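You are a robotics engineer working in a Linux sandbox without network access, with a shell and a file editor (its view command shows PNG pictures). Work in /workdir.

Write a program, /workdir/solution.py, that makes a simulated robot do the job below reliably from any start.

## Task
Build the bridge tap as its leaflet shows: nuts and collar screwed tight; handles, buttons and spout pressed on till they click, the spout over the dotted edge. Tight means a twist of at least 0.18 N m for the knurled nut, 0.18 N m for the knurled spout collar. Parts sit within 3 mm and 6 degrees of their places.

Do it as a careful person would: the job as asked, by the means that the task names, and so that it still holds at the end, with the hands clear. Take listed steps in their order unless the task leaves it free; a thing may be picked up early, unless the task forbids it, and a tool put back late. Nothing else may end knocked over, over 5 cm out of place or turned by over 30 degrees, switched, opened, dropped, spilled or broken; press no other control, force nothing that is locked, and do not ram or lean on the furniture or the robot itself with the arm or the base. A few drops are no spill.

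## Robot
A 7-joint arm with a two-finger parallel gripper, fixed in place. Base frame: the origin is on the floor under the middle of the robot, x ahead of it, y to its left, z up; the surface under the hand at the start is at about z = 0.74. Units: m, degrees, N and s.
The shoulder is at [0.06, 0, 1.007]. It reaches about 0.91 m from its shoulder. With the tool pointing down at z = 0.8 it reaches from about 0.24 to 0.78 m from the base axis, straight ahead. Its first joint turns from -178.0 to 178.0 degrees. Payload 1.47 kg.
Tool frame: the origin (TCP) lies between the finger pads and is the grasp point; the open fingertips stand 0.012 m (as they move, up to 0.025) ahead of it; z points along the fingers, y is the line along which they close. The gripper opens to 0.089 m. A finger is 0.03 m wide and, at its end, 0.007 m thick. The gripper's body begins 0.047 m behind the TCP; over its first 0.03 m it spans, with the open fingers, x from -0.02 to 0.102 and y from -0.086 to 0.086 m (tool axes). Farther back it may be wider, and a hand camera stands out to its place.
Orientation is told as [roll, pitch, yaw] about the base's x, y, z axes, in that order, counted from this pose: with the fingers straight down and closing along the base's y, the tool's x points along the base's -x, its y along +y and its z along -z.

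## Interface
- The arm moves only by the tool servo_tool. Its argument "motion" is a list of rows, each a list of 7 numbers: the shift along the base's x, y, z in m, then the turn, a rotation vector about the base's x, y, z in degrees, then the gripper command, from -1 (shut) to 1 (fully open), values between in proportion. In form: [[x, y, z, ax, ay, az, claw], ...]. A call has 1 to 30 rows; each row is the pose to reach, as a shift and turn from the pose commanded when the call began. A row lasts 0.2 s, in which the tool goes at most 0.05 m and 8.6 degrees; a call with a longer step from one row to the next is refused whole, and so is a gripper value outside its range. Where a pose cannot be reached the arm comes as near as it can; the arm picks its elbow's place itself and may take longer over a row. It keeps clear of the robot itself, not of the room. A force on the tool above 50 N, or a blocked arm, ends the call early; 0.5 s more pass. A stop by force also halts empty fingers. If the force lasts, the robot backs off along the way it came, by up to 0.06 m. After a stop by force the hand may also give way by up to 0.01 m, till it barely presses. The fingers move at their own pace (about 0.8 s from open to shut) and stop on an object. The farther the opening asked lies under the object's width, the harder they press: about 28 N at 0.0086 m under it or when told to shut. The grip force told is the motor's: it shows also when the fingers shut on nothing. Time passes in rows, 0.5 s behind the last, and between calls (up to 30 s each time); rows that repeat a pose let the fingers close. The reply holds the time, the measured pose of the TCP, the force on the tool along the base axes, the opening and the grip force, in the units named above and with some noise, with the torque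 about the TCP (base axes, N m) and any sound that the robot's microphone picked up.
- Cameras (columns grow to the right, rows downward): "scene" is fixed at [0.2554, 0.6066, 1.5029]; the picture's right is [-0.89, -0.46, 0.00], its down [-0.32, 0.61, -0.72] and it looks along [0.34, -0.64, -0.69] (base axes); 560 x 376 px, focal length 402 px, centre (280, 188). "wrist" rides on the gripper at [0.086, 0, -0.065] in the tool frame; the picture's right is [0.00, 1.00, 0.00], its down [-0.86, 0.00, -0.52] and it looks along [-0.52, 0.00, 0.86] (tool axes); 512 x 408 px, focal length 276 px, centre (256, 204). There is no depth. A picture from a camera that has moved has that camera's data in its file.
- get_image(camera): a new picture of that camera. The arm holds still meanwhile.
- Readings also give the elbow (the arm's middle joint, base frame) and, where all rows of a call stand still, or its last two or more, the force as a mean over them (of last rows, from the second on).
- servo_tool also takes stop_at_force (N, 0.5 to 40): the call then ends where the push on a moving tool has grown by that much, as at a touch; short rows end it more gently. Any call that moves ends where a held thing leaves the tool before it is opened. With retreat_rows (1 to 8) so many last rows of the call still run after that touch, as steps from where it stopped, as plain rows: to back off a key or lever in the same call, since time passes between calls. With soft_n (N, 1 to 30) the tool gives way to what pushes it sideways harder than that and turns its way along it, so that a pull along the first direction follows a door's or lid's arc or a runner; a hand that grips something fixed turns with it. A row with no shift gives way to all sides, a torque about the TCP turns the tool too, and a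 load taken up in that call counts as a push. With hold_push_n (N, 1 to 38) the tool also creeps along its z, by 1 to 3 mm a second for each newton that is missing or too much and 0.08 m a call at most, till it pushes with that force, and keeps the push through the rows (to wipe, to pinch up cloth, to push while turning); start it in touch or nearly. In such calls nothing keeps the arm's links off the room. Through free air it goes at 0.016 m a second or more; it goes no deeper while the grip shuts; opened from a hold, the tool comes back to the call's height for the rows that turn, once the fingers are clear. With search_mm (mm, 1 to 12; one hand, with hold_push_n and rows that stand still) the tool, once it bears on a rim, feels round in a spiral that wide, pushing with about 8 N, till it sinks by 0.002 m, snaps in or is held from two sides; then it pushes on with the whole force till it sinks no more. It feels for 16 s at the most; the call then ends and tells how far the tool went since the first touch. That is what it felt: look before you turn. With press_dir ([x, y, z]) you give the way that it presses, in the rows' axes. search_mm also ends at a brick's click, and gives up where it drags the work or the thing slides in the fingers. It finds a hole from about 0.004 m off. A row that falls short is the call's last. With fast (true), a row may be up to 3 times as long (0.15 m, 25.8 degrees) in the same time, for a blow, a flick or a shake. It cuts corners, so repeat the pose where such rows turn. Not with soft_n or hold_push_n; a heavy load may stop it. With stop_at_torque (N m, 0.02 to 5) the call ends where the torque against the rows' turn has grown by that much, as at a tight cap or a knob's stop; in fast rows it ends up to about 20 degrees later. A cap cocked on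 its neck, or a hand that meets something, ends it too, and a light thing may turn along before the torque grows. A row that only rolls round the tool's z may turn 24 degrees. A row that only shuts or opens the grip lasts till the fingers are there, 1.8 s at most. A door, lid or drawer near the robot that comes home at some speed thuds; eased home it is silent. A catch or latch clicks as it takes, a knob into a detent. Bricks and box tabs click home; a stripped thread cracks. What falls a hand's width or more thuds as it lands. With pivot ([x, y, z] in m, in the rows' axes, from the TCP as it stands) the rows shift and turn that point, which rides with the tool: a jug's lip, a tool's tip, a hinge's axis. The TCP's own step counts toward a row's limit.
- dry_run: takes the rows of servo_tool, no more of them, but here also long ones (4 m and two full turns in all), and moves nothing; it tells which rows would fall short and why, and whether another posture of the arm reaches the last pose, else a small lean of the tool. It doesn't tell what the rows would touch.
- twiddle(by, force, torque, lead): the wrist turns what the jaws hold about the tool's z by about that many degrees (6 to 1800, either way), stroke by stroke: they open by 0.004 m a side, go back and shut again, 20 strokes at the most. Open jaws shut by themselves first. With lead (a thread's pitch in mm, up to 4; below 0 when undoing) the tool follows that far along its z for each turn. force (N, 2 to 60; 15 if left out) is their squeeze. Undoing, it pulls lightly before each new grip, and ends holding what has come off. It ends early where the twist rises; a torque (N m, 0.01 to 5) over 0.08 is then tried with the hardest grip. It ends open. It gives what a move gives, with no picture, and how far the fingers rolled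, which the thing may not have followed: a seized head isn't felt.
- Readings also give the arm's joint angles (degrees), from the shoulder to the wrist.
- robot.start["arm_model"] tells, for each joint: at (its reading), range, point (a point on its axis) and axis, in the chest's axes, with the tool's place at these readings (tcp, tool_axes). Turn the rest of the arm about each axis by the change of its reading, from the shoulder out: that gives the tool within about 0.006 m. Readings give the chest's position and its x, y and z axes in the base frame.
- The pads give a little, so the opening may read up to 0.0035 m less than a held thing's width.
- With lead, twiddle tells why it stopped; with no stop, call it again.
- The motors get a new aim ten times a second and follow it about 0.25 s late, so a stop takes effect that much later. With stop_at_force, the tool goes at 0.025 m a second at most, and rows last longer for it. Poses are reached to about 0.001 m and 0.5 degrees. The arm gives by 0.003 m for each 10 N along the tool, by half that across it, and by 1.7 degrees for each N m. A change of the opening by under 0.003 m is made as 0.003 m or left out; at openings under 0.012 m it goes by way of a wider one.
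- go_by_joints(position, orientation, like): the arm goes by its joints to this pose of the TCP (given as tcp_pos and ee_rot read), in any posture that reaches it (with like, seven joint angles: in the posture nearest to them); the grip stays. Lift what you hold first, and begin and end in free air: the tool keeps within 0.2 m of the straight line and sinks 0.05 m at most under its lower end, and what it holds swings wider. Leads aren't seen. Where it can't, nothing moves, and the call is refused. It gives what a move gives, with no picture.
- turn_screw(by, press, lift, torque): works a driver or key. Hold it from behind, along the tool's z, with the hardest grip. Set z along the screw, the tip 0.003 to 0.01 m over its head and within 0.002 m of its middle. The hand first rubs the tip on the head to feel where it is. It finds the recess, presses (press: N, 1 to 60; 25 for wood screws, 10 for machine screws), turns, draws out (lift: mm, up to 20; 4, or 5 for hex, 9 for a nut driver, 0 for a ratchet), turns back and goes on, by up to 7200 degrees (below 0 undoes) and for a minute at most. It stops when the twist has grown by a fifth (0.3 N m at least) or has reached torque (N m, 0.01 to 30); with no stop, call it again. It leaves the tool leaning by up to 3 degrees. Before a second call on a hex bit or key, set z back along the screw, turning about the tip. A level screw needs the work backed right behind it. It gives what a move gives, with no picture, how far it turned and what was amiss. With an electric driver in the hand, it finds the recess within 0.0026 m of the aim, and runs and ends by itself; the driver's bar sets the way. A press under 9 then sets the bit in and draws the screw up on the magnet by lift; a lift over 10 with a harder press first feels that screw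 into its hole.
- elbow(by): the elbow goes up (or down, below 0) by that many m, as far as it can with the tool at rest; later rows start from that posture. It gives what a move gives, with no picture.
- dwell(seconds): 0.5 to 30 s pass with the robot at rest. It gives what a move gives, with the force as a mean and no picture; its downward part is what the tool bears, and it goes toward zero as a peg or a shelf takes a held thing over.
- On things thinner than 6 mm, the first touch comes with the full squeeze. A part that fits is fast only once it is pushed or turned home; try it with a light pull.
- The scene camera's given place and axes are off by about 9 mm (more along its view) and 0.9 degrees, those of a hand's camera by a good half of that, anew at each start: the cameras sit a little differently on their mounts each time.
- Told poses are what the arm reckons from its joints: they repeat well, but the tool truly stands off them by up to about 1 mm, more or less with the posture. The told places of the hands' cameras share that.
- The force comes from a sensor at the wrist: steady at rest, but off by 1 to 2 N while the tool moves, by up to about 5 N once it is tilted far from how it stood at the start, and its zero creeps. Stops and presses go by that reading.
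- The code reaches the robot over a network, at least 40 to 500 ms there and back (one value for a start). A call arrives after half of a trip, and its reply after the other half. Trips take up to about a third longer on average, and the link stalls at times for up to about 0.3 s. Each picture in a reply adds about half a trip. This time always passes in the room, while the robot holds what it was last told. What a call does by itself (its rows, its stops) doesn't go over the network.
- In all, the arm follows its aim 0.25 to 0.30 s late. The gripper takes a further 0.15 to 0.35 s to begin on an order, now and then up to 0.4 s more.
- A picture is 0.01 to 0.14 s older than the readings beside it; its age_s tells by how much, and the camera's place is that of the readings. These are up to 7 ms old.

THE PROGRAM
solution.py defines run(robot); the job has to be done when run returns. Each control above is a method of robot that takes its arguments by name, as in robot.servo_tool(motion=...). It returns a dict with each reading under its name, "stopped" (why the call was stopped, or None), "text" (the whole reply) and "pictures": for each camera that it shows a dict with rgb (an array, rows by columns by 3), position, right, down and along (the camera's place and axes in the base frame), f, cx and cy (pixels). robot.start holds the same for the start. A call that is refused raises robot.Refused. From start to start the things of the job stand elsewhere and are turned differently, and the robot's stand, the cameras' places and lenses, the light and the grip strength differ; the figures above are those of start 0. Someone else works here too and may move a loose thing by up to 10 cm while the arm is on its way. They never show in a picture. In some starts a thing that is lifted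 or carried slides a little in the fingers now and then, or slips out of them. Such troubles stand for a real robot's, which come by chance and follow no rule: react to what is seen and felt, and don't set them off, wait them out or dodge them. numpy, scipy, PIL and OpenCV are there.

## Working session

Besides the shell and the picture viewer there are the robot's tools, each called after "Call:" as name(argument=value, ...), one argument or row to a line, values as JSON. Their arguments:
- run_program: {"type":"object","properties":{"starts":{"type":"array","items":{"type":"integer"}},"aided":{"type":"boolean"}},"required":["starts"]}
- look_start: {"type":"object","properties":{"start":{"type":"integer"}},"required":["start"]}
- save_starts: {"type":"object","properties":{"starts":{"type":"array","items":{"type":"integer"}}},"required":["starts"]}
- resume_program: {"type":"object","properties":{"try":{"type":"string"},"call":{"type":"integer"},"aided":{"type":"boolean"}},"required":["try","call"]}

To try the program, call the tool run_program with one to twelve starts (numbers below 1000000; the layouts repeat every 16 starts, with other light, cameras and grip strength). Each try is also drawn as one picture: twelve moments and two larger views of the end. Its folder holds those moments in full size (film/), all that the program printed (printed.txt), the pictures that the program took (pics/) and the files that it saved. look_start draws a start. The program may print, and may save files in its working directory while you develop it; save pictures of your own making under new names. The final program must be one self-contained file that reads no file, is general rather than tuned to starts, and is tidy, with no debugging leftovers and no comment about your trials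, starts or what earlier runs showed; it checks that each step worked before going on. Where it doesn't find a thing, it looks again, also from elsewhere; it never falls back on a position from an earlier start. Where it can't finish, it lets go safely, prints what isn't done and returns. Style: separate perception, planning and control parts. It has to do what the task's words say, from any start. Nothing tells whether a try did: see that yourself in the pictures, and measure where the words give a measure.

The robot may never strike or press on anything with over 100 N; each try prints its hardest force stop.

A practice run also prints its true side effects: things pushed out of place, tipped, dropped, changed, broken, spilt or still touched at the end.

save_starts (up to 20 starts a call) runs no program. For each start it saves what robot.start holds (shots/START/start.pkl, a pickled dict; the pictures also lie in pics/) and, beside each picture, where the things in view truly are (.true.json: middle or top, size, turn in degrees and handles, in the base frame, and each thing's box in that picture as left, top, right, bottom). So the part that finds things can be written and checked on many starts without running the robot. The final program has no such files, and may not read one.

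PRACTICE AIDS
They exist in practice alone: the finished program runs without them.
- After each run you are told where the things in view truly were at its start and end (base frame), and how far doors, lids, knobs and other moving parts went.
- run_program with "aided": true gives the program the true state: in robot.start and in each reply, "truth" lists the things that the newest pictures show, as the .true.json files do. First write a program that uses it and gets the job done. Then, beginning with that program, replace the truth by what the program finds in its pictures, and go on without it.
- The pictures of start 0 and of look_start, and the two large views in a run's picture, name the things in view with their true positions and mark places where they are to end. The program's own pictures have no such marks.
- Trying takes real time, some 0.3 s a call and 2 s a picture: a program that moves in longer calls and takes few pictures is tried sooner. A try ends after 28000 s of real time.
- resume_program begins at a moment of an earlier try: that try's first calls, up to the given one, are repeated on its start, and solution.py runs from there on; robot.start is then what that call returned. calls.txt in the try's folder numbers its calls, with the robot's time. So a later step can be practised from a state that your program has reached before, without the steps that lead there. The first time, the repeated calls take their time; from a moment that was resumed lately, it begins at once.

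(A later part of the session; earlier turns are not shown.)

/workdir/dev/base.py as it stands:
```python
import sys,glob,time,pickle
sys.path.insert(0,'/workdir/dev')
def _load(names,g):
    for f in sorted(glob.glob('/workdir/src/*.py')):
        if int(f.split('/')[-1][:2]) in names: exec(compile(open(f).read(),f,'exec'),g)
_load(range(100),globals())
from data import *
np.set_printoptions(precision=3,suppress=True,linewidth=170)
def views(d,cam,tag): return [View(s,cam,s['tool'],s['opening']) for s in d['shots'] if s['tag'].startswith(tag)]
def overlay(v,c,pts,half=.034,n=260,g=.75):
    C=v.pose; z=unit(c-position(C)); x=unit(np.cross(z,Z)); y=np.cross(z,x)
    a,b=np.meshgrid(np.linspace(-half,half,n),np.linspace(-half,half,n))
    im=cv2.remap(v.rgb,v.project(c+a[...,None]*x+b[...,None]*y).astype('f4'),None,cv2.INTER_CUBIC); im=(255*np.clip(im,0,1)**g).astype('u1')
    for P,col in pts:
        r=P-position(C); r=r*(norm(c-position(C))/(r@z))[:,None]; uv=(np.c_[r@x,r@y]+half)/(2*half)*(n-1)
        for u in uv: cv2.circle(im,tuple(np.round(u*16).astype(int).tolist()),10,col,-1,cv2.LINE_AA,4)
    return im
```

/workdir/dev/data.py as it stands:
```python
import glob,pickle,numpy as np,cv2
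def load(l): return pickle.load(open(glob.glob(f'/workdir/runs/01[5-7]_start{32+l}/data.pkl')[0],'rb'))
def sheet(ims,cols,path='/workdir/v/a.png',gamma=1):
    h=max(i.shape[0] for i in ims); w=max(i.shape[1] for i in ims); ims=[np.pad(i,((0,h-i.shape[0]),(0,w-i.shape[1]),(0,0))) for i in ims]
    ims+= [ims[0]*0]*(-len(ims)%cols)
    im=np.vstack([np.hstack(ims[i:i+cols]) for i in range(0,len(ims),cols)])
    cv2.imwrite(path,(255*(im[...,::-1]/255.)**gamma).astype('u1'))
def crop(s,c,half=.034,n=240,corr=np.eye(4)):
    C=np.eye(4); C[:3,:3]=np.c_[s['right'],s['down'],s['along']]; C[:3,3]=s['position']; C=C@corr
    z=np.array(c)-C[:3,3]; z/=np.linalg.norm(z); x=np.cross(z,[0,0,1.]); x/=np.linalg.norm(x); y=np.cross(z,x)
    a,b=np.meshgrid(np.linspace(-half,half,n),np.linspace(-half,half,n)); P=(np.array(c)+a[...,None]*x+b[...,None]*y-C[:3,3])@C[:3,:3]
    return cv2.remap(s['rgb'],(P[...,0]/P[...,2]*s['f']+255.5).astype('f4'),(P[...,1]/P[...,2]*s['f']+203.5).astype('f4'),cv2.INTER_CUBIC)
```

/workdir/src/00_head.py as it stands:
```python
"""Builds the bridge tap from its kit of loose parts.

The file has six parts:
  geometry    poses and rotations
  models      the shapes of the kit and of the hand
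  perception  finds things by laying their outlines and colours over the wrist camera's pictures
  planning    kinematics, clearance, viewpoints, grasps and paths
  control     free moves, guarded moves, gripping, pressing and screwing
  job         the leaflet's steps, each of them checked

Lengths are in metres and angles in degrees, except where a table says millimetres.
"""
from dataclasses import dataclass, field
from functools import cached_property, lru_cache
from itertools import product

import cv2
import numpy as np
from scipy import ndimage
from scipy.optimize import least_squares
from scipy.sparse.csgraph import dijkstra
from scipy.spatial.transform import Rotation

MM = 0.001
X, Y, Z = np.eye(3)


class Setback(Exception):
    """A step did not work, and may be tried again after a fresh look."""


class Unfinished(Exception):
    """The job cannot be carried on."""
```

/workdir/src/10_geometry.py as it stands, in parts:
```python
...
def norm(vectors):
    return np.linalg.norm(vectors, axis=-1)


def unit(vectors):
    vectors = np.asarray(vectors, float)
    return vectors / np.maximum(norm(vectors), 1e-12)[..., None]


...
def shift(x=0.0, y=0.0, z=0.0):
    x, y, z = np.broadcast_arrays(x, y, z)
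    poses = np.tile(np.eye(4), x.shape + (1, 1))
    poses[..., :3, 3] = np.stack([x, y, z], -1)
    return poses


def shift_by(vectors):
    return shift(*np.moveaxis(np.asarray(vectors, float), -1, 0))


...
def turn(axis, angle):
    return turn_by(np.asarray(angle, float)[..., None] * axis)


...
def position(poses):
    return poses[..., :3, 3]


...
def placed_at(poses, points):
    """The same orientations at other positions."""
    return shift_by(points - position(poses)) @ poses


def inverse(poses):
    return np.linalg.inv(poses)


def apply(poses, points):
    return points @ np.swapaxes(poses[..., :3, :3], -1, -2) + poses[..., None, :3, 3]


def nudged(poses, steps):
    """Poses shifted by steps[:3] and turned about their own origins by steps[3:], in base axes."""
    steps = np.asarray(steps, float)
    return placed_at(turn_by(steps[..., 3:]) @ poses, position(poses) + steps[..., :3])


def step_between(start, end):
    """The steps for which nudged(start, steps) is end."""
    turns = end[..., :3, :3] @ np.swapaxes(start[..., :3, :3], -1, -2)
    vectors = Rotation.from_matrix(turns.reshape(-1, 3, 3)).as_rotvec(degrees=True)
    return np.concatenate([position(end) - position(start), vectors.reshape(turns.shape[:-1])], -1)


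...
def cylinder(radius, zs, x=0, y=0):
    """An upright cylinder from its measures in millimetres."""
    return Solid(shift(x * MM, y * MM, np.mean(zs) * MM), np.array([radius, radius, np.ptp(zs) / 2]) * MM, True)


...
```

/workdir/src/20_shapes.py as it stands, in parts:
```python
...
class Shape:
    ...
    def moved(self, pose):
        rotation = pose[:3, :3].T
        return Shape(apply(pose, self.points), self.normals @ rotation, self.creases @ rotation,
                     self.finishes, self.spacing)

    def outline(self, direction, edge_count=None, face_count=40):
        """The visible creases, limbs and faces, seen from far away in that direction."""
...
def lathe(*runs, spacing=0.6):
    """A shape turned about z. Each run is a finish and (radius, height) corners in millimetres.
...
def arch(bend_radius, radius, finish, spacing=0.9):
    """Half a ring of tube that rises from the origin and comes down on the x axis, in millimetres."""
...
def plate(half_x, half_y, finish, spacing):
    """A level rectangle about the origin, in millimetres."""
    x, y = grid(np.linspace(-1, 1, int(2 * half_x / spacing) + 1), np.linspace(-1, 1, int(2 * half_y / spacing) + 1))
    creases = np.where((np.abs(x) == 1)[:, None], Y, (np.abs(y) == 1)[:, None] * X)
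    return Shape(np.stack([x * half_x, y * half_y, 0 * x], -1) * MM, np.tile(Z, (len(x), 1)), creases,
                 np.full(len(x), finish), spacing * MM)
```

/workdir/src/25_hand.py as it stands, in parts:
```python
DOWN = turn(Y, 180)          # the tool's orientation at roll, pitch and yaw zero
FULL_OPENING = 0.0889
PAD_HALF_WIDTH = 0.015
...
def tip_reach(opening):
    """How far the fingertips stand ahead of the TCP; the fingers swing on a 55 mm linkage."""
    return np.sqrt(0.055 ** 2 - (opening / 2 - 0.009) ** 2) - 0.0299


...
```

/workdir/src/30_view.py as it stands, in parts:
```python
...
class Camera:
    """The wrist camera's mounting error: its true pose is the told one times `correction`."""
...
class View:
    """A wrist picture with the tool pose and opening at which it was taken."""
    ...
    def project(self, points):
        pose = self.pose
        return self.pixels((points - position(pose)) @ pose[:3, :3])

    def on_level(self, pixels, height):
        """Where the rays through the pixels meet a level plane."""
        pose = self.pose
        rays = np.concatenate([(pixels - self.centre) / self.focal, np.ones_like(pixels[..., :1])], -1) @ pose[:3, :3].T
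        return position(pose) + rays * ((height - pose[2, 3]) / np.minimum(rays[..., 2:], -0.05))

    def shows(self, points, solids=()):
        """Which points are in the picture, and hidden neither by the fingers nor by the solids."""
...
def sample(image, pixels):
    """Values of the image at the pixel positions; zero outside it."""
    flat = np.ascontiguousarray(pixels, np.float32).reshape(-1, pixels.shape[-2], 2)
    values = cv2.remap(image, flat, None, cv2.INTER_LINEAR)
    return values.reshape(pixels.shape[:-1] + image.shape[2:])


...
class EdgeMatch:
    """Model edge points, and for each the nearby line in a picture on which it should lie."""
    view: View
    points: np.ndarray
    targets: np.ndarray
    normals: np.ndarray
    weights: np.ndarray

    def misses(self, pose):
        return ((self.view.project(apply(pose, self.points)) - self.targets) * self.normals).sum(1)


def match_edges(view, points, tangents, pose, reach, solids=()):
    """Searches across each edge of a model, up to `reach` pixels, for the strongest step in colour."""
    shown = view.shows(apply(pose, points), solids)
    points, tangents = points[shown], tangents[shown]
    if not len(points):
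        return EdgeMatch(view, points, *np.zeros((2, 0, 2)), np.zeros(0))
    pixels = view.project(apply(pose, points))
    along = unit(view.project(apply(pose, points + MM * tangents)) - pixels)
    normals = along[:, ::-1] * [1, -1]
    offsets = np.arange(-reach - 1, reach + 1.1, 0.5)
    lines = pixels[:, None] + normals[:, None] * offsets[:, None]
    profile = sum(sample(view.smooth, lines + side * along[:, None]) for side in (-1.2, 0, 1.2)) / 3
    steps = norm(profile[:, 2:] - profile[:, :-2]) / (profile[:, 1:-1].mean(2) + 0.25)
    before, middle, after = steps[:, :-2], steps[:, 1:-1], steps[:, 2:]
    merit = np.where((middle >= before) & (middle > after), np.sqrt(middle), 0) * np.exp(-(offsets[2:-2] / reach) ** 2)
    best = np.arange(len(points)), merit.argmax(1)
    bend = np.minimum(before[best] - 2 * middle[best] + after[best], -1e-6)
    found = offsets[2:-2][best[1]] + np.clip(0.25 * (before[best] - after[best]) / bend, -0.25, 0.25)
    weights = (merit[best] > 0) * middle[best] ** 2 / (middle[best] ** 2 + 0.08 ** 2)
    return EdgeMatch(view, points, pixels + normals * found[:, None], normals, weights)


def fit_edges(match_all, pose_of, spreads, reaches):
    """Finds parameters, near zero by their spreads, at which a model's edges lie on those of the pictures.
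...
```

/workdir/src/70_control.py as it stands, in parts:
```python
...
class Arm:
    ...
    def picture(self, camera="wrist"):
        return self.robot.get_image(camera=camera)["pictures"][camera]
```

View /workdir/v/a.png

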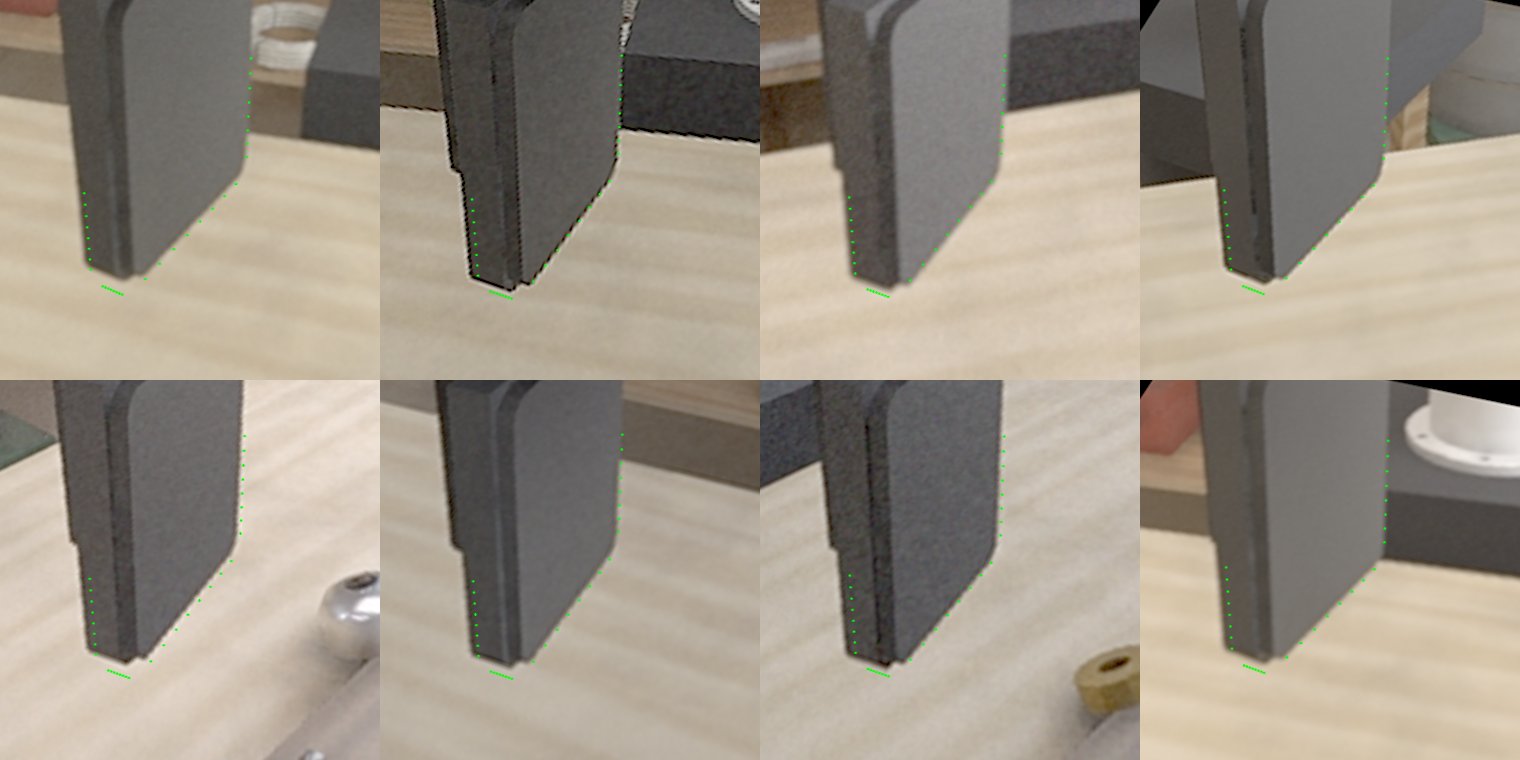

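```bash
cd /workdir/src; cat > 22_kit.py <<'E'

@dataclass(eq=False)
class Kind:
    """A kind of loose part. Its frame has the origin at its foot and z along its axis, as it is mounted."""
    name: str
    shape: Shape
    solids: list
    bands: list                  # where it may be gripped: (radius, from height, to height) in millimetres
    period: int = 0              # the turn about its axis after which it looks the same; 0 if it is round
    reversible: bool = False     # the same either way up

    @property
    def height(self):
        return self.shape.points[:, 2].max()


def ring(finish, outer, inner, height):
    return lathe((finish, (inner, 0), (outer, 0), (outer, height), (inner, height)), (PLAIN, (inner, height), (inner, 0)))


def cartridge(name, colour):
    shape = lathe((colour, (0, 0), (11.8, 0), (11.8, 24), (6.6, 24)),
                  (BRASS, (6.6, 24), (6.6, 30.5), (4, 30.5), (4, 53.7), (0, 53.7)))
    return Kind(name, shape, [cylinder(12, (0, 24)), cylinder(6.5, (24, 54))], [(4, 31, 54), (12, 0, 24)])


def button(name, colour):
    shape = lathe((WHITE, (0, 0), (6, 0), (6, 5)),
                  (colour, (6, 5), (10.5, 5), (10.5, 12.5), (7.5, 14.4), (4, 15.6), (0, 16)))
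    return Kind(name, shape, [cylinder(10.5, (0, 16))], [(10.5, 5, 12.5)])


def cross_handle():
    shape = lathe((CHROME, (4.5, 0), (11, 0), (11, 28), (6.3, 28)), (PLAIN, (6.3, 28), (6.3, 22), (0, 22)),
                  (PLAIN, (0, 18), (4.5, 18), (4.5, 0)))
    arm = lathe((CHROME, (4, 10.5), (3.4, 21.3), (5.5, 21.3), (5.5, 23.6), (4.7, 25.2), (3.2, 26.3), (1.6, 26.8), (0, 27)))
    solids = [cylinder(11, (0, 28))]
    for angle in (0, 90, 180, 270):
        pose = turn(Z, angle) @ shift(z=18 * MM) @ turn(Y, 90)
        shape += arm.moved(pose)
        solids.append(cylinder(5.5, (10, 27)).moved(pose))
    return Kind("cross handle", shape, solids, [(11, 0, 28), (27, 16, 20)], period=90)


def swan_neck():
    """The spout; its outlet lies along x."""
    shape = (lathe((PLAIN, (0, 0), (8, 0), (8, 40)), (CHROME, (8, 40), (12, 40), (12, 48), (10, 48), (10, 152)), spacing=0.9)
             + arch(55, 10, CHROME).moved(shift(z=152 * MM))
             + lathe((CHROME, (0, 122), (10, 122), (10, 152)), spacing=0.9).moved(shift(110 * MM)))
    bends = [cylinder(10, (-12, 12)).moved(shift(55 * MM, 0, 152 * MM) @ turn(Y, angle) @ shift(-55 * MM))
             for angle in range(10, 180, 20)]
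    return Kind("spout", shape, [cylinder(11, (0, 152)), cylinder(11, (122, 152), x=110)] + bends,
                [(10, 55, 165)], period=360)


SEAT = Kind("valve seat", ring(WHITE, 11.8, 4.5, 10), [cylinder(12, (0, 10))], [(12, 0, 10)], reversible=True)
BUSH = Kind("spout bush", ring(BLACK, 11, 8.3, 12), [cylinder(11, (0, 12))], [(11, 0, 12)], reversible=True)
NUT = Kind("knurled nut", lathe((BRASS, (15.3, 0), (18.2, 0), (18.2, 13), (7.2, 13)),
                                (PLAIN, (7.2, 13), (7.2, 10), (15.3, 10), (15.3, 0))),
           [cylinder(18.5, (0, 13))], [(18.3, 0, 13)])
SHROUD = Kind("valve shroud",
              lathe((CHROME, (20, 0), (22, 0), (22, 13), (21.7, 16.5), (20.5, 20), (18.2, 23), (15, 25.2), (11, 26.5), (7.5, 27)),
                    (PLAIN, (7.5, 27), (7.5, 25), (13, 24), (18, 20), (20, 13), (20, 0))),
              [cylinder(22, (0, 27))], [(22, 0, 15)])
COLLAR = Kind("spout collar", lathe((CHROME, (14.5, 0), (17.7, 0), (17.7, 21), (9.5, 21)),
                                    (PLAIN, (9.5, 21), (8.5, 20), (8.5, 14), (14.5, 14), (14.5, 0))),
              [cylinder(18, (0, 21))], [(17.8, 0, 21)])
RED_CARTRIDGE, BLUE_CARTRIDGE = cartridge("red cartridge", RED), cartridge("blue cartridge", BLUE)
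RED_BUTTON, BLUE_BUTTON = button("red button", RED), button("blue button", BLUE)
HANDLE, SPOUT = cross_handle(), swan_neck()
SMALL_KINDS = [SEAT, RED_CARTRIDGE, BLUE_CARTRIDGE, NUT, SHROUD, HANDLE, RED_BUTTON, BLUE_BUTTON, BUSH, COLLAR]

# The tap body's frame: the origin is on the board under its middle, the dotted edge lies toward -x
# and the red dot toward +y.
NOMINAL_BOARD_HEIGHT = 0.752
RED_SIDE, MIDDLE, BLUE_SIDE = 90, 0, -90
DOTS = {RED: np.array([-42, RED_SIDE, 50]) * MM, BLUE: np.array([-42, BLUE_SIDE, 50]) * MM}
BODY_SOLIDS = ([box((-54, 54), (-129, 129), (0, 49.5)), box((-10, 10), (-90, 90), (66, 92)),
                cylinder(17.5, (66, 109.5)), cylinder(13, (109, 122))]
               + [cylinder(radius, zs, y=y) for y in (RED_SIDE, BLUE_SIDE)
                  for radius, zs in ((21.5, (50, 99.5)), (14.5, (99, 111)))])


def body_edges():
    """Points and tangents along the body's plainest edges: socket rims and shoulders, dots and slab."""
    circles = [(0, MIDDLE, 123.1, 13.6), (0, MIDDLE, 123.1, 11.15), (0, MIDDLE, 110, 18.1)]
    for y in (RED_SIDE, BLUE_SIDE):
        circles += [(0, y, 112.1, 15.2), (0, y, 112.1, 13.05), (0, y, 100, 22.15), (-42, y, 50, 8.05)]
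    radial = turn(Z, np.arange(0, 360, 9))[:, :3, 0]
    slab = plate(54.2, 129.6, PLAIN, 6).moved(shift(z=50 * MM))
    rim = slab.creases.any(1)
    return (np.concatenate([(np.array(circle[:3]) + circle[3] * radial) * MM for circle in circles] + [slab.points[rim]]),
            np.concatenate([np.cross(Z, radial)] * len(circles) + [slab.creases[rim]]))


BODY_EDGES = body_edges()

E
cat >> 25_hand.py <<'E'

def fingertip_edges(opening):
    """Points and tangents along the fingertips' outline as the wrist camera sees it, in the tool frame."""
    ends = np.array([[(15, 2.2, FT[0]), (15, 5.2, FT[0])], [(15, FT[1], -3), (15, FT[1], -14)],
                     [(11, 0, FT[2]), (-11, 0, FT[2])], [(-15, FT[3], -5), (-15, FT[3], -20)]]) * MM
    ends = ends + [0, opening / 2, tip_reach(opening)]
    ends = np.concatenate([ends, ends * [1, -1, 1]])
    return (np.linspace(ends[:, 0], ends[:, 1], 6).reshape(-1, 3), np.tile(unit(ends[:, 1] - ends[:, 0]), (6, 1)))

FT=[-1.3,7.1,-1.7,0.6]
E
sed -i 's/^FULL_OPENING = 0.0889/CAMERA_PLACE = np.array([0.086, 0, -0.065])      # roughly, in the tool frame\nFULL_OPENING = 0.0889/' 25_hand.py
python3 - <<'E'
s=open('30_view.py').read()
s=s.replace('''def match_edges(view, points, tangents, pose, reach, solids=()):
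    """Searches across each edge of a model, up to `reach` pixels, for the strongest step in colour."""
    shown = view.shows(apply(pose, points), solids)
    points, tangents = points[shown], tangents[shown]
    if not''','''def match_edges(view, points, tangents, pose, reach, solids=None):
    """Searches across each edge of a model, up to `reach` pixels, for the strongest step in colour."""
    if solids is not None:
        shown = view.shows(apply(pose, points), solids)
        points, tangents = points[shown], tangents[shown]
    if not''')
s=s.replace('''    weights: np.ndarray

    def misses(self, pose):
        return ((self.view.project(apply(pose, self.points)) - self.targets) * self.normals).sum(1)
''','''    weights: np.ndarray
    anchor: np.ndarray = None      # the model's pose, if that is known and not to be fitted

    def misses(self, pose):
        pixels = self.view.project(apply(pose if self.anchor is None else self.anchor, self.points))
        return ((pixels - self.targets) * self.normals).sum(1)
''')
open('30_view.py','w').write(s)
E
cat > 34_body.py <<'E'

def colour_spots(view, colour):
    """Centres and areas, in pixels, of the red or the blue spots in a picture."""
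    red, green, blue = np.moveaxis(view.smooth + 0.04, -1, 0)
    mask = (red > 1.55 * green) & (green < 1.25 * blue) if colour == RED else (blue > 1.4 * red) & (blue > 1.15 * green)
    _, _, stats, centres = cv2.connectedComponentsWithStats(mask.astype(np.uint8))
    areas = stats[1:, cv2.CC_STAT_AREA]
    return centres[1:][areas > 12], areas[areas > 12]


def body_matches(views, pose, reach, solids=()):
    solids = [solid.moved(pose) for solid in BODY_SOLIDS] + list(solids)
    return [match_edges(view, *BODY_EDGES, pose, reach, solids) for view in views]


def fit_body(views, pose, reaches, solids=()):
    """The body's pose, shifted and turned on the board to suit the pictures, and the share of its edges found."""
    def pose_of(values):
        return nudged(pose, [values[0], values[1], 0, 0, 0, values[2]])

    values, share = fit_edges(lambda trial, reach: body_matches(views, trial, reach, solids),
                              pose_of, (0.005, 0.005, 2), reaches)
    return pose_of(values), share


def find_body(views, height):
    """Looks for a red and a blue dot the right distance apart with the body's edges around them."""
    best, best_share = None, 0.3
    for view in views:
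        red, blue = (view.on_level(colour_spots(view, colour)[0], height + DOTS[colour][2]) for colour in (RED, BLUE))
        for red_spot, blue_spot in product(red, blue):
            span = red_spot - blue_spot
            if abs(norm(span) - norm(DOTS[RED] - DOTS[BLUE])) < 0.018:
                pose = (shift_by((red_spot + blue_spot) / 2) @ turn(Z, np.degrees(np.arctan2(-span[0], span[1])))
                        @ shift_by(-(DOTS[RED] + DOTS[BLUE]) / 2))
                zoom = norm(span) / norm(DOTS[RED] - DOTS[BLUE])
                nearer = placed_at(pose, position(view.pose) + (position(pose) - position(view.pose)) / zoom)
                share = max(fit_body([view], trial, (4, 2, 1.5))[1] for trial in (pose, nearer))
                if share > best_share:
                    best, best_share = pose, share
    return best


def calibrate(camera, views, body):
    """Fits the camera's mounting together with the body's pose; returns that pose and the share of edges found.

    The dots give a first fit and the body's edges the fine one. Pictures from an upright tool can't
    tell the camera's place along the tool, so the fingertips are used for that.
    """
    spreads = np.array([0.005] * 3 + [0.6] * 3 + [0.01] * 3 + [2])
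    along_tool = (inverse(views[0].told) @ views[0].tool)[:3, 2]

    def pose_of(values):
        camera.correction = nudged(np.eye(4), values[:6])
        return nudged(body, [*values[6:9], 0, 0, values[9]])

    spots = [(view, DOTS[colour], colour_spots(view, colour)[0]) for view in views for colour in DOTS]

    def dot_misses(scaled):
        pose = pose_of(scaled * spreads)
        misses = [found - view.project(apply(pose, dot)) for view, dot, found in spots if len(found)]
        return np.concatenate([miss[norm(miss).argmin()] for miss in misses] + [scaled])

    scaled = np.zeros(len(spreads))
    for softness in (10, 3):
        scaled = least_squares(dot_misses, scaled, loss="cauchy", f_scale=softness).x
    start = scaled * spreads
    start += fit_edges(lambda pose, reach: body_matches(views, pose, reach),
                       lambda values: pose_of(start + values), spreads, (6, 4, 3))[0]

    def finger_matches(reach):
        return [replace(match_edges(view, *fingertip_edges(view.opening), view.tool, reach), anchor=view.tool)
                for view in views]

    def finger_fit(values):
        pose_of(values)
        return sum(np.sum(match.weights * np.exp(-match.misses(None) ** 2 / 2)) for match in finger_matches(2))

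    start = max((start + np.r_[offset * along_tool, 0, 0, 0, 0, 0, -offset, 0]
                 for offset in np.arange(-0.02, 0.02, 0.0007)), key=finger_fit)
    values, share = fit_edges(lambda pose, reach: body_matches(views, pose, reach) + finger_matches(reach),
                              lambda values: pose_of(start + values), spreads, (3, 2, 1.5, 1.5))
    return pose_of(start + values), share

E
sed -i 's/from dataclasses import dataclass, field/from dataclasses import dataclass, field, replace/' 00_head.py
cd ..; cat > dev/t_cal.py <<'E'
from base import *
out={};R=[];E=[]
for l in range(16):
    d=load(l); cam=Camera(); H=views(d,cam,'high'); V=views(d,cam,'cal'); B=d['B']@shift(z=.752)
    t0=time.time(); b=find_body(H,.752)
    if b is None: print(l,'none'); continue
    e0=step_between(B,b); t1=time.time(); b,q=calibrate(cam,V+H[:1],b); e=step_between(B,b)*[1e3,1e3,1e3,1,1,1]; E.append(e)
    r=np.nanmedian([np.where(m.weights>.5,m.misses(v.tool),np.nan).reshape(6,8) for v in V for m in[match_edges(v,*fingertip_edges(v.opening),v.tool,2.5)]],axis=(0,1)); R.append(r)
    print(l,(e0[:2]*1e3).round(1),e[[0,1,2,5]].round(2),round(q,2),r.round(1),'%.1f %.1f'%(t1-t0,time.time()-t1)); out[l]=(cam.correction,b)
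print(np.median(R,0),np.std(R,0)); print(np.mean(E,0),np.std(E,0)); pickle.dump(out,open('/workdir/v/cal.pkl','wb'))
E
python3 dev/t_cal.py
```

```text
0 [1.9 3.3] [ 0.62 -0.47  0.18 -0.07] 0.6 [ 0.7 -1.2  0.2  0.2 -0.4  1.5 -0.2 -0.5] 0.6 0.9
1 [ 0.9 -1.2] [-0.58  0.75 -0.88  0.1 ] 0.52 [ 0.  -0.9  0.9  0.4 -0.6  0.9  0.1 -0.1] 0.4 0.8
2 [-1.2  1.8] [ 0.15 -0.15  0.05 -0.16] 0.69 [ 0.8 -0.1  0.8  1.8 -0.4  1.9  0.7  0.2] 0.5 0.8
3 [ 4.  -5.9] [0.72 0.32 0.13 0.05] 0.74 [-0.  -1.   0.3  0.7  0.1  2.   0.2 -0. ] 0.4 0.8
4 none
5 [ 4.3 -2.6] [ 0.11 -0.59 -0.1   0.01] 0.53 [ 0.1 -0.3  0.5  0.5 -1.   0.8  0.1  0. ] 0.1 0.8
6 [0.9 0.3] [ 0.06  0.09 -0.78  0.06] 0.58 [ 0.2  0.1  1.   0.8 -0.7  0.7 -0.2 -0. ] 0.2 0.8
7 [-1.6 -2.8] [ 0.49  0.1   0.2  -0.03] 0.67 [ 0.3 -1.1  0.6  0.8 -0.6  2.  -0.2 -0.2] 0.1 0.9
8 [-7.9 -6.6] [-0.02  0.62 -0.22  0.05] 0.62 [ 0.2 -0.7  0.7  0.7 -0.1  1.2 -0.1 -0.4] 0.5 0.8
9 [3.7 3.6] [-0.09 -0.01 -0.02 -0.07] 0.66 [ 0.7 -0.2  0.1  0.8 -0.7  0.5 -0.5 -0.9] 0.5 0.9
10 [4.7 3.2] [-0.17  0.11 -0.04  0.04] 0.65 [ 0.2 -1.1  0.1  0.4  0.   1.2 -0.2 -0.3] 0.3 0.8
11 [-4.6 -6.3] [ 0.17  0.52 -0.27  0.05] 0.6 [ 0.1 -0.7  0.2  0.3 -0.1  0.7 -0.4 -0.6] 0.6 0.9
12 [-1.5  3.5] [ 0.24  0.64 -0.9  -0.11] 0.6 [ 0.9 -0.1 -0.4  0.5 -0.5  0.2 -0.8 -0.8] 0.7 0.9
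13 none
14 [-5.6  5.2] [0.17 0.25 0.39 0.03] 0.68 [ 0.7 -0.5  0.4  0.8 -0.4  1.9 -0.   0.2] 0.4 0.8
15 [-0.6 -4.2] [ 0.03  0.11 -0.3   0.03] 0.55 [ 0.2 -0.2  1.1  0.7 -0.4  0.7 -0.2  0.1] 0.3 0.8
[ 0.209 -0.605  0.435  0.705 -0.398  1.065 -0.179 -0.176] [0.315 0.421 0.39  0.378 0.302 0.604 0.341 0.342]
[ 0.136  0.164 -0.183  0.     0.    -0.002] [0.318 0.384 0.396 0.    0.    0.072]
```

```bash
cd /workdir; python3 - <<'E'
import sys; sys.path.insert(0,'dev')
from base import *
ims=[]
for l in(4,13):
    d=load(l); H=views(d,Camera(),'high')
    for v in (H[0],H[3],H[6]):
        im=(v.rgb*255).astype('u1')
        for c in(RED,BLUE):
            for p in colour_spots(v,c)[0]: cv2.circle(im,tuple(p.astype(int).tolist()),10,(0,255,0))
        ims.append(im)
        for c in DOTS: print(sample(v.smooth,v.project(apply(d['B']@shift(z=.752),DOTS[c][None]))),end=' ')
        print()
sheet(ims,3)
E
```

```text
[[0. 0. 0.]] [[0.149 0.262 0.484]] 
[[0.425 0.303 0.3  ]] [[0.194 0.181 0.149]] 
[[0.624 0.269 0.24 ]] [[0. 0. 0.]] 
[[0. 0. 0.]] [[0.196 0.272 0.474]] 
[[0.72  0.681 0.66 ]] [[0.656 0.577 0.47 ]] 
[[0.574 0.226 0.211]] [[0. 0. 0.]] 
```

View /workdir/v/a.png

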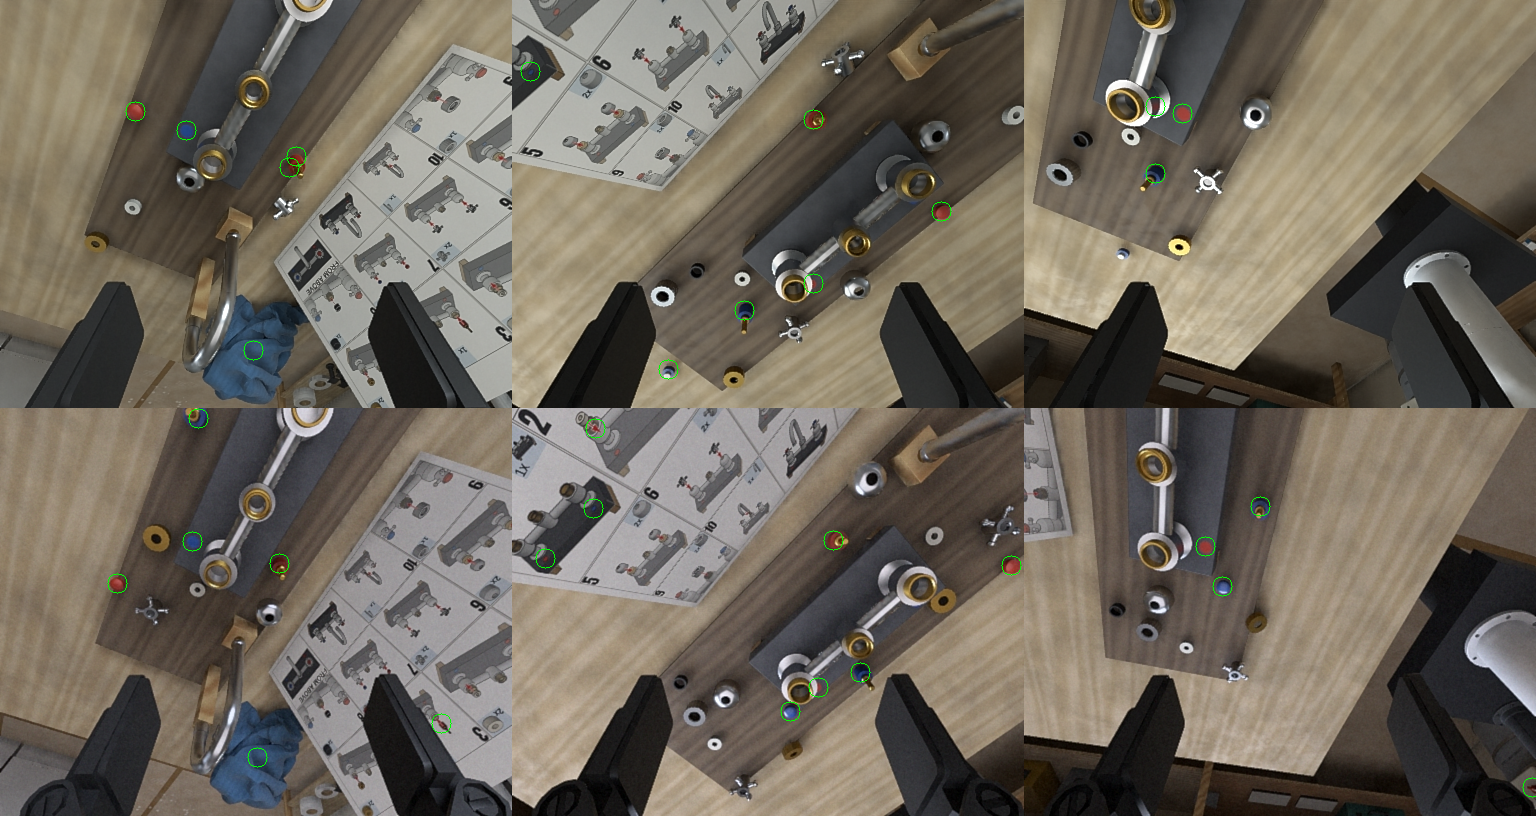

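```bash
cd /workdir; sed -i 's/^FT=.*/FT=[-1.15,6.75,-1.85,0.8]/' src/25_hand.py; python3 - <<'E'
s=open('src/34_body.py').read()
a=s.index('def find_body'); b=s.index('def calibrate')
s=s[:a]+'''def find_body(views, height):
    """Looks for a red and a blue dot the right distance apart with the body's edges around them."""
    spots = {colour: [] for colour in DOTS}
    for colour, view in product(DOTS, views):
        for spot in view.on_level(colour_spots(view, colour)[0], height + DOTS[colour][2]):
            if all(norm(spot - known) > 0.008 for known, _ in spots[colour]):
                spots[colour].append((spot, view))
    best, best_share = None, 0.3
    for (red, red_view), (blue, blue_view) in product(spots[RED], spots[BLUE]):
        span = red - blue
        if abs(norm(span) - norm(DOTS[RED] - DOTS[BLUE])) < 0.022:
            pose = (shift_by((red + blue) / 2) @ turn(Z, np.degrees(np.arctan2(-span[0], span[1])))
                    @ shift_by(-(DOTS[RED] + DOTS[BLUE]) / 2))
            share = np.mean([fit_body([view], pose, (6, 4, 2, 1.5), (0.008, 0.008, 0.008, 3))[1]
                             for view in {red_view, blue_view}])
            if share > best_share:
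                best, best_share = pose, share
    return best


'''+s[b:]
s=s.replace('''def fit_body(views, pose, reaches, solids=()):
    """The body's pose, shifted and turned on the board to suit the pictures, and the share of its edges found."""
    def pose_of(values):
        return nudged(pose, [values[0], values[1], 0, 0, 0, values[2]])

    values, share = fit_edges(lambda trial, reach: body_matches(views, trial, reach, solids),
                              pose_of, (0.005, 0.005, 2), reaches)''','''def fit_body(views, pose, reaches, spreads, solids=()):
    """The body's pose, shifted and turned about z to suit the pictures, and the share of its edges found."""
    def pose_of(values):
        return nudged(pose, [*values[:3], 0, 0, values[3]])

    values, share = fit_edges(lambda trial, reach: body_matches(views, trial, reach, solids), pose_of, spreads, reaches)''')
open('src/34_body.py','w').write(s)
E
python3 dev/t_cal.py | cut -c1-150 | tail -16
cat >> dev/base.py <<'E'
KIND={'valve seat':SEAT,'red tap cartridge':RED_CARTRIDGE,'blue tap cartridge':BLUE_CARTRIDGE,'knurled nut':NUT,'valve shroud':SHROUD,'cross handle':HANDLE,'red index button':RED_BUTTON,'blue index button':BLUE_BUTTON,'spout bush':BUSH,'knurled spout collar':COLLAR}
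def calibrated(l):
    d=load(l); cam=Camera(); cam.correction,d['body']=pickle.load(open('/workdir/v/cal.pkl','rb'))[l]; return d,cam
def truth_at(s,t):
    "the true entry for part t when picture s was taken (it may have been moved)"
    c=[u for u in s['truth'] if u['name']==t['name'] and norm(np.subtract(u['centre'],t['centre']))<.003]
    return c[0] if c else None
E
cat > dev/t_col.py <<'E'
from base import *
import collections
S=collections.defaultdict(list)
for l in range(16):
    d,cam=calibrated(l); W=[]; L=collections.defaultdict(list)
    for s in d['shots']:
        if not s['tag'].startswith(('close','mid')): continue
        v=View(s,cam,s['tool'],s['opening']); lg=np.log(v.smooth+.03); f=np.stack([lg[...,0]-lg[...,1],lg[...,2]-lg[...,1],lg.mean(2)],-1)
        rng=np.random.default_rng(0); P=apply(d['body'],rng.uniform([-.12,-.36,0],[.12,.36,0],(300,3))); P=P[v.shows(P,[x.moved(d['body']) for x in BODY_SOLIDS])]
        if len(P)<30: continue
        b=sample(f,v.project(P)); ref=np.median(b,0); W.append(ref); L['board']+=list(b-ref)
        P=apply(d['body'],rng.uniform([-.25,-.36,-.012],[-.14,.36,-.012],(300,3))); P=P[v.shows(P,[x.moved(d['body']) for x in BODY_SOLIDS])]
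        if len(P): L['table']+=list(sample(f,v.project(P))-ref)
        if s['tag'].startswith('close'):
            t=d['parts'][int(s['tag'].split()[1])]; k=KIND[t['name']]
            if t['tilt']>2 or not truth_at(s,t): continue
            T=shift_by(t['centre'])@turn(Z,t['yaw'])@shift(z=-k.height/2); o=k.shape.outline(unit(apply(inverse(T),position(v.pose)[None])[0]),face_count=150)
            c=sample(f,v.project(apply(T,o.face_points)))-ref
            for m in set(o.finishes): L[m]+=list(c[o.finishes==m])
    print(l,np.median(W,0).round(2),np.std(W,0).round(2),np.median(L['table'],0).round(2),[np.median(L[m],0).round(2) for m in(CHROME,BRASS) if L[m]])
    for m in L: S[m]+=L[m]
ims=[]
for m,n in(('board','board'),('table','table'),(CHROME,'chrome'),(BRASS,'brass'),(RED,'red'),(BLUE,'blue'),(WHITE,'white'),(BLACK,'black')):
    a=np.array(S[m]); print(n,len(a),np.percentile(a,[10,50,90],axis=0).T.round(2).tolist())
E
python3 dev/t_col.py
```

```text
2 [ 2.9 -0.2] [ 0.17 -0.13  0.06 -0.17] 0.67 [ 1.3 -0.6  1.4  2.2 -0.7  1.7  0.8  0.1] 2.1 0.8
3 [-1.8  2.9] [0.75 0.33 0.09 0.05] 0.73 [ 0.1 -1.7  0.7  1.4  0.   1.8  0.1 -0.2] 2.2 0.8
4 [3.2 4.8] [-0.01 -0.52 -1.17 -0.1 ] 0.6 [ 0.2 -0.5  2.5  2.2  0.2  2.5 -0.5 -0.3] 1.0 0.8
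5 [ 4.3 -2.6] [ 0.18 -0.61 -0.25 -0.01] 0.52 [ 0.1 -0.6  1.4  1.4 -0.9  2.   0.1  0.1] 0.7 0.8
6 [-1.8  0.8] [ 0.04  0.13 -0.73  0.05] 0.56 [ 0.9 -0.2  1.4  1.8 -1.2  1.5 -0.1 -0.2] 0.6 0.8
7 [ 0.5 -7.3] [ 0.5   0.09  0.26 -0.05] 0.64 [ 0.8 -1.8  1.   1.6 -0.7  2.4 -0.2 -0.4] 0.3 0.9
8 [1.3 8.1] [ 0.02  0.61 -0.24  0.04] 0.6 [ 0.2 -1.6  1.1  1.2 -0.1  2.3 -0.2 -0.6] 3.1 0.8
9 [0.2 4.8] [-0.09 -0.02 -0.1  -0.06] 0.64 [ 1.  -1.   0.4  1.3 -0.8  1.1 -0.9 -1.4] 1.4 0.9
10 [4.7 3.2] [-0.16  0.13 -0.05  0.05] 0.64 [ 0.3 -2.1  0.2  0.6 -0.1  1.9 -0.5 -0.8] 0.3 0.8
11 [-0.1  9.6] [ 0.17  0.53 -0.25  0.03] 0.58 [ 0.1 -1.6  0.2  0.5 -0.3  1.6 -0.5 -1. ] 2.7 0.9
12 [3.8 1.4] [ 0.25  0.65 -1.   -0.11] 0.58 [ 1.1 -0.7  0.1  1.1 -0.8  0.9 -1.2 -1.3] 3.4 0.8
13 [-4.8 -3.6] [-0.19 -1.88  0.15 -0.18] 0.6 [ 0.3 -2.3 -0.1  0.2  0.3  1.3 -1.1 -1.3] 2.2 0.9
14 [-2.9 -0. ] [0.19 0.25 0.44 0.02] 0.66 [ 0.8 -1.4  0.5  1.2 -0.6  1.9 -0.2 -0.1] 2.3 0.8
15 [-5.6  8.6] [ 0.05  0.07 -0.21  0.02] 0.54 [ 0.3 -1.4  1.3  0.8 -0.5  1.9 -0.3 -0.1] 1.6 0.9
[ 0.312 -1.505  0.783  1.206 -0.541  1.903 -0.228 -0.489] [0.414 0.633 0.629 0.571 0.422 0.431 0.465 0.472]
[ 0.122 -0.008 -0.231  0.     0.    -0.023] [0.31  0.625 0.457 0.    0.    0.084]
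0 [ 0.18 -0.16 -1.08] [0.01 0.02 0.11] [-0.03 -0.05  0.56] [array([-0.1 ,  0.11,  0.04], dtype=float32), array([ 0.1 , -0.53,  0.3 ], dtype=float32)]
1 [ 0.17 -0.22 -1.12] [0.01 0.02 0.15] [-0.03 -0.04  0.54] [array([-0.11,  0.13,  0.14], dtype=float32), array([ 0.1 , -0.55, -0.27], dtype=float32)]
2 [ 0.12 -0.15 -1.09] [0.02 0.02 0.1 ] [-0.03 -0.04  0.52] [array([-0.09,  0.1 ,  0.01], dtype=float32), array([ 0.13, -0.55, -0.15], dtype=float32)]
3 [ 0.15 -0.18 -1.26] [0.01 0.01 0.1 ] [-0.04 -0.04  0.53] [array([-0.09,  0.1 ,  0.12], dtype=float32), array([ 0.23, -0.54, -0.41], dtype=float32)]
4 [ 0.11 -0.16 -1.13] [0.01 0.02 0.15] [-0.03 -0.04  0.51] [array([-0.09,  0.1 ,  0.15], dtype=float32), array([ 0.13, -0.56, -0.03], dtype=float32)]
5 [ 0.18 -0.18 -1.11] [0.02 0.03 0.13] [-0.04 -0.04  0.56] [array([-0.11,  0.12,  0.24], dtype=float32), array([ 0.11, -0.52, -0.03], dtype=float32)]
6 [ 0.19 -0.24 -1.09] [0.01 0.01 0.05] [-0.03 -0.05  0.45] [array([-0.08,  0.09,  0.1 ], dtype=float32), array([ 0.08, -0.4 , -0.19], dtype=float32)]
7 [ 0.17 -0.2  -1.15] [0.01 0.02 0.12] [-0.04 -0.04  0.55] [array([-0.1 ,  0.12,  0.22], dtype=float32), array([ 0.09, -0.53,  0.04], dtype=float32)]
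8 [ 0.14 -0.19 -1.13] [0.01 0.02 0.12] [-0.03 -0.05  0.52] [array([-0.09,  0.09,  0.03], dtype=float32), array([ 0.08, -0.51,  0.05], dtype=float32)]
9 [ 0.17 -0.12 -1.03] [0.02 0.02 0.14] [-0.03 -0.05  0.52] [array([-0.11,  0.13,  0.21], dtype=float32), array([ 0.11, -0.52,  0.04], dtype=float32)]
10 [ 0.18 -0.22 -1.13] [0.01 0.02 0.12] [-0.04 -0.03  0.57] [array([-0.1 ,  0.12,  0.22], dtype=float32), array([ 0.07, -0.53,  0.35], dtype=float32)]
11 [ 0.15 -0.14 -1.33] [0.01 0.01 0.13] [-0.04 -0.03  0.58] [array([-0.13,  0.13,  0.39], dtype=float32), array([ 0.1 , -0.53, -0.12], dtype=float32)]
12 [ 0.15 -0.16 -0.94] [0.01 0.01 0.09] [-0.03 -0.05  0.45] [array([-0.09,  0.1 ,  0.18], dtype=float32), array([ 0.1 , -0.43, -0.28], dtype=float32)]
13 [ 0.14 -0.11 -1.19] [0.01 0.02 0.13] [-0.03 -0.05  0.55] [array([-0.11,  0.13,  0.27], dtype=float32), array([ 0.18, -0.53, -0.29], dtype=float32)]
14 [ 0.11 -0.12 -1.07] [0.01 0.01 0.08] [-0.03 -0.04  0.54] [array([-0.1 ,  0.1 ,  0.17], dtype=float32), array([ 0.08, -0.51,  0.09], dtype=float32)]
15 [ 0.19 -0.23 -1.05] [0.02 0.02 0.11] [-0.04 -0.03  0.52] [array([-0.11,  0.13,  0.17], dtype=float32), array([ 0.09, -0.48,  0.06], dtype=float32)]
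board 42471 [[-0.04, 0.0, 0.02], [-0.04, 0.0, 0.06], [-0.31, 0.0, 0.23]]
table 47548 [[-0.05, -0.03, -0.01], [-0.08, -0.04, -0.01], [0.35, 0.53, 0.69]]
chrome 16618 [[-0.15, -0.1, 0.01], [-0.04, 0.12, 0.18], [-0.47, 0.16, 0.87]]
brass 6539 [[0.04, 0.1, 0.22], [-0.66, -0.52, -0.21], [-0.73, -0.06, 0.39]]
red 5624 [[0.23, 0.64, 0.89], [-0.17, -0.02, 0.09], [-0.75, -0.13, 0.3]]
blue 4832 [[-0.61, -0.39, -0.12], [0.3, 0.62, 0.76], [-0.63, -0.09, 0.27]]
white 7553 [[-0.14, -0.12, -0.07], [0.05, 0.11, 0.14], [-0.13, 0.71, 0.89]]
black 3121 [[-0.14, -0.08, -0.01], [-0.01, 0.11, 0.19], [-1.18, -0.53, -0.2]]
```

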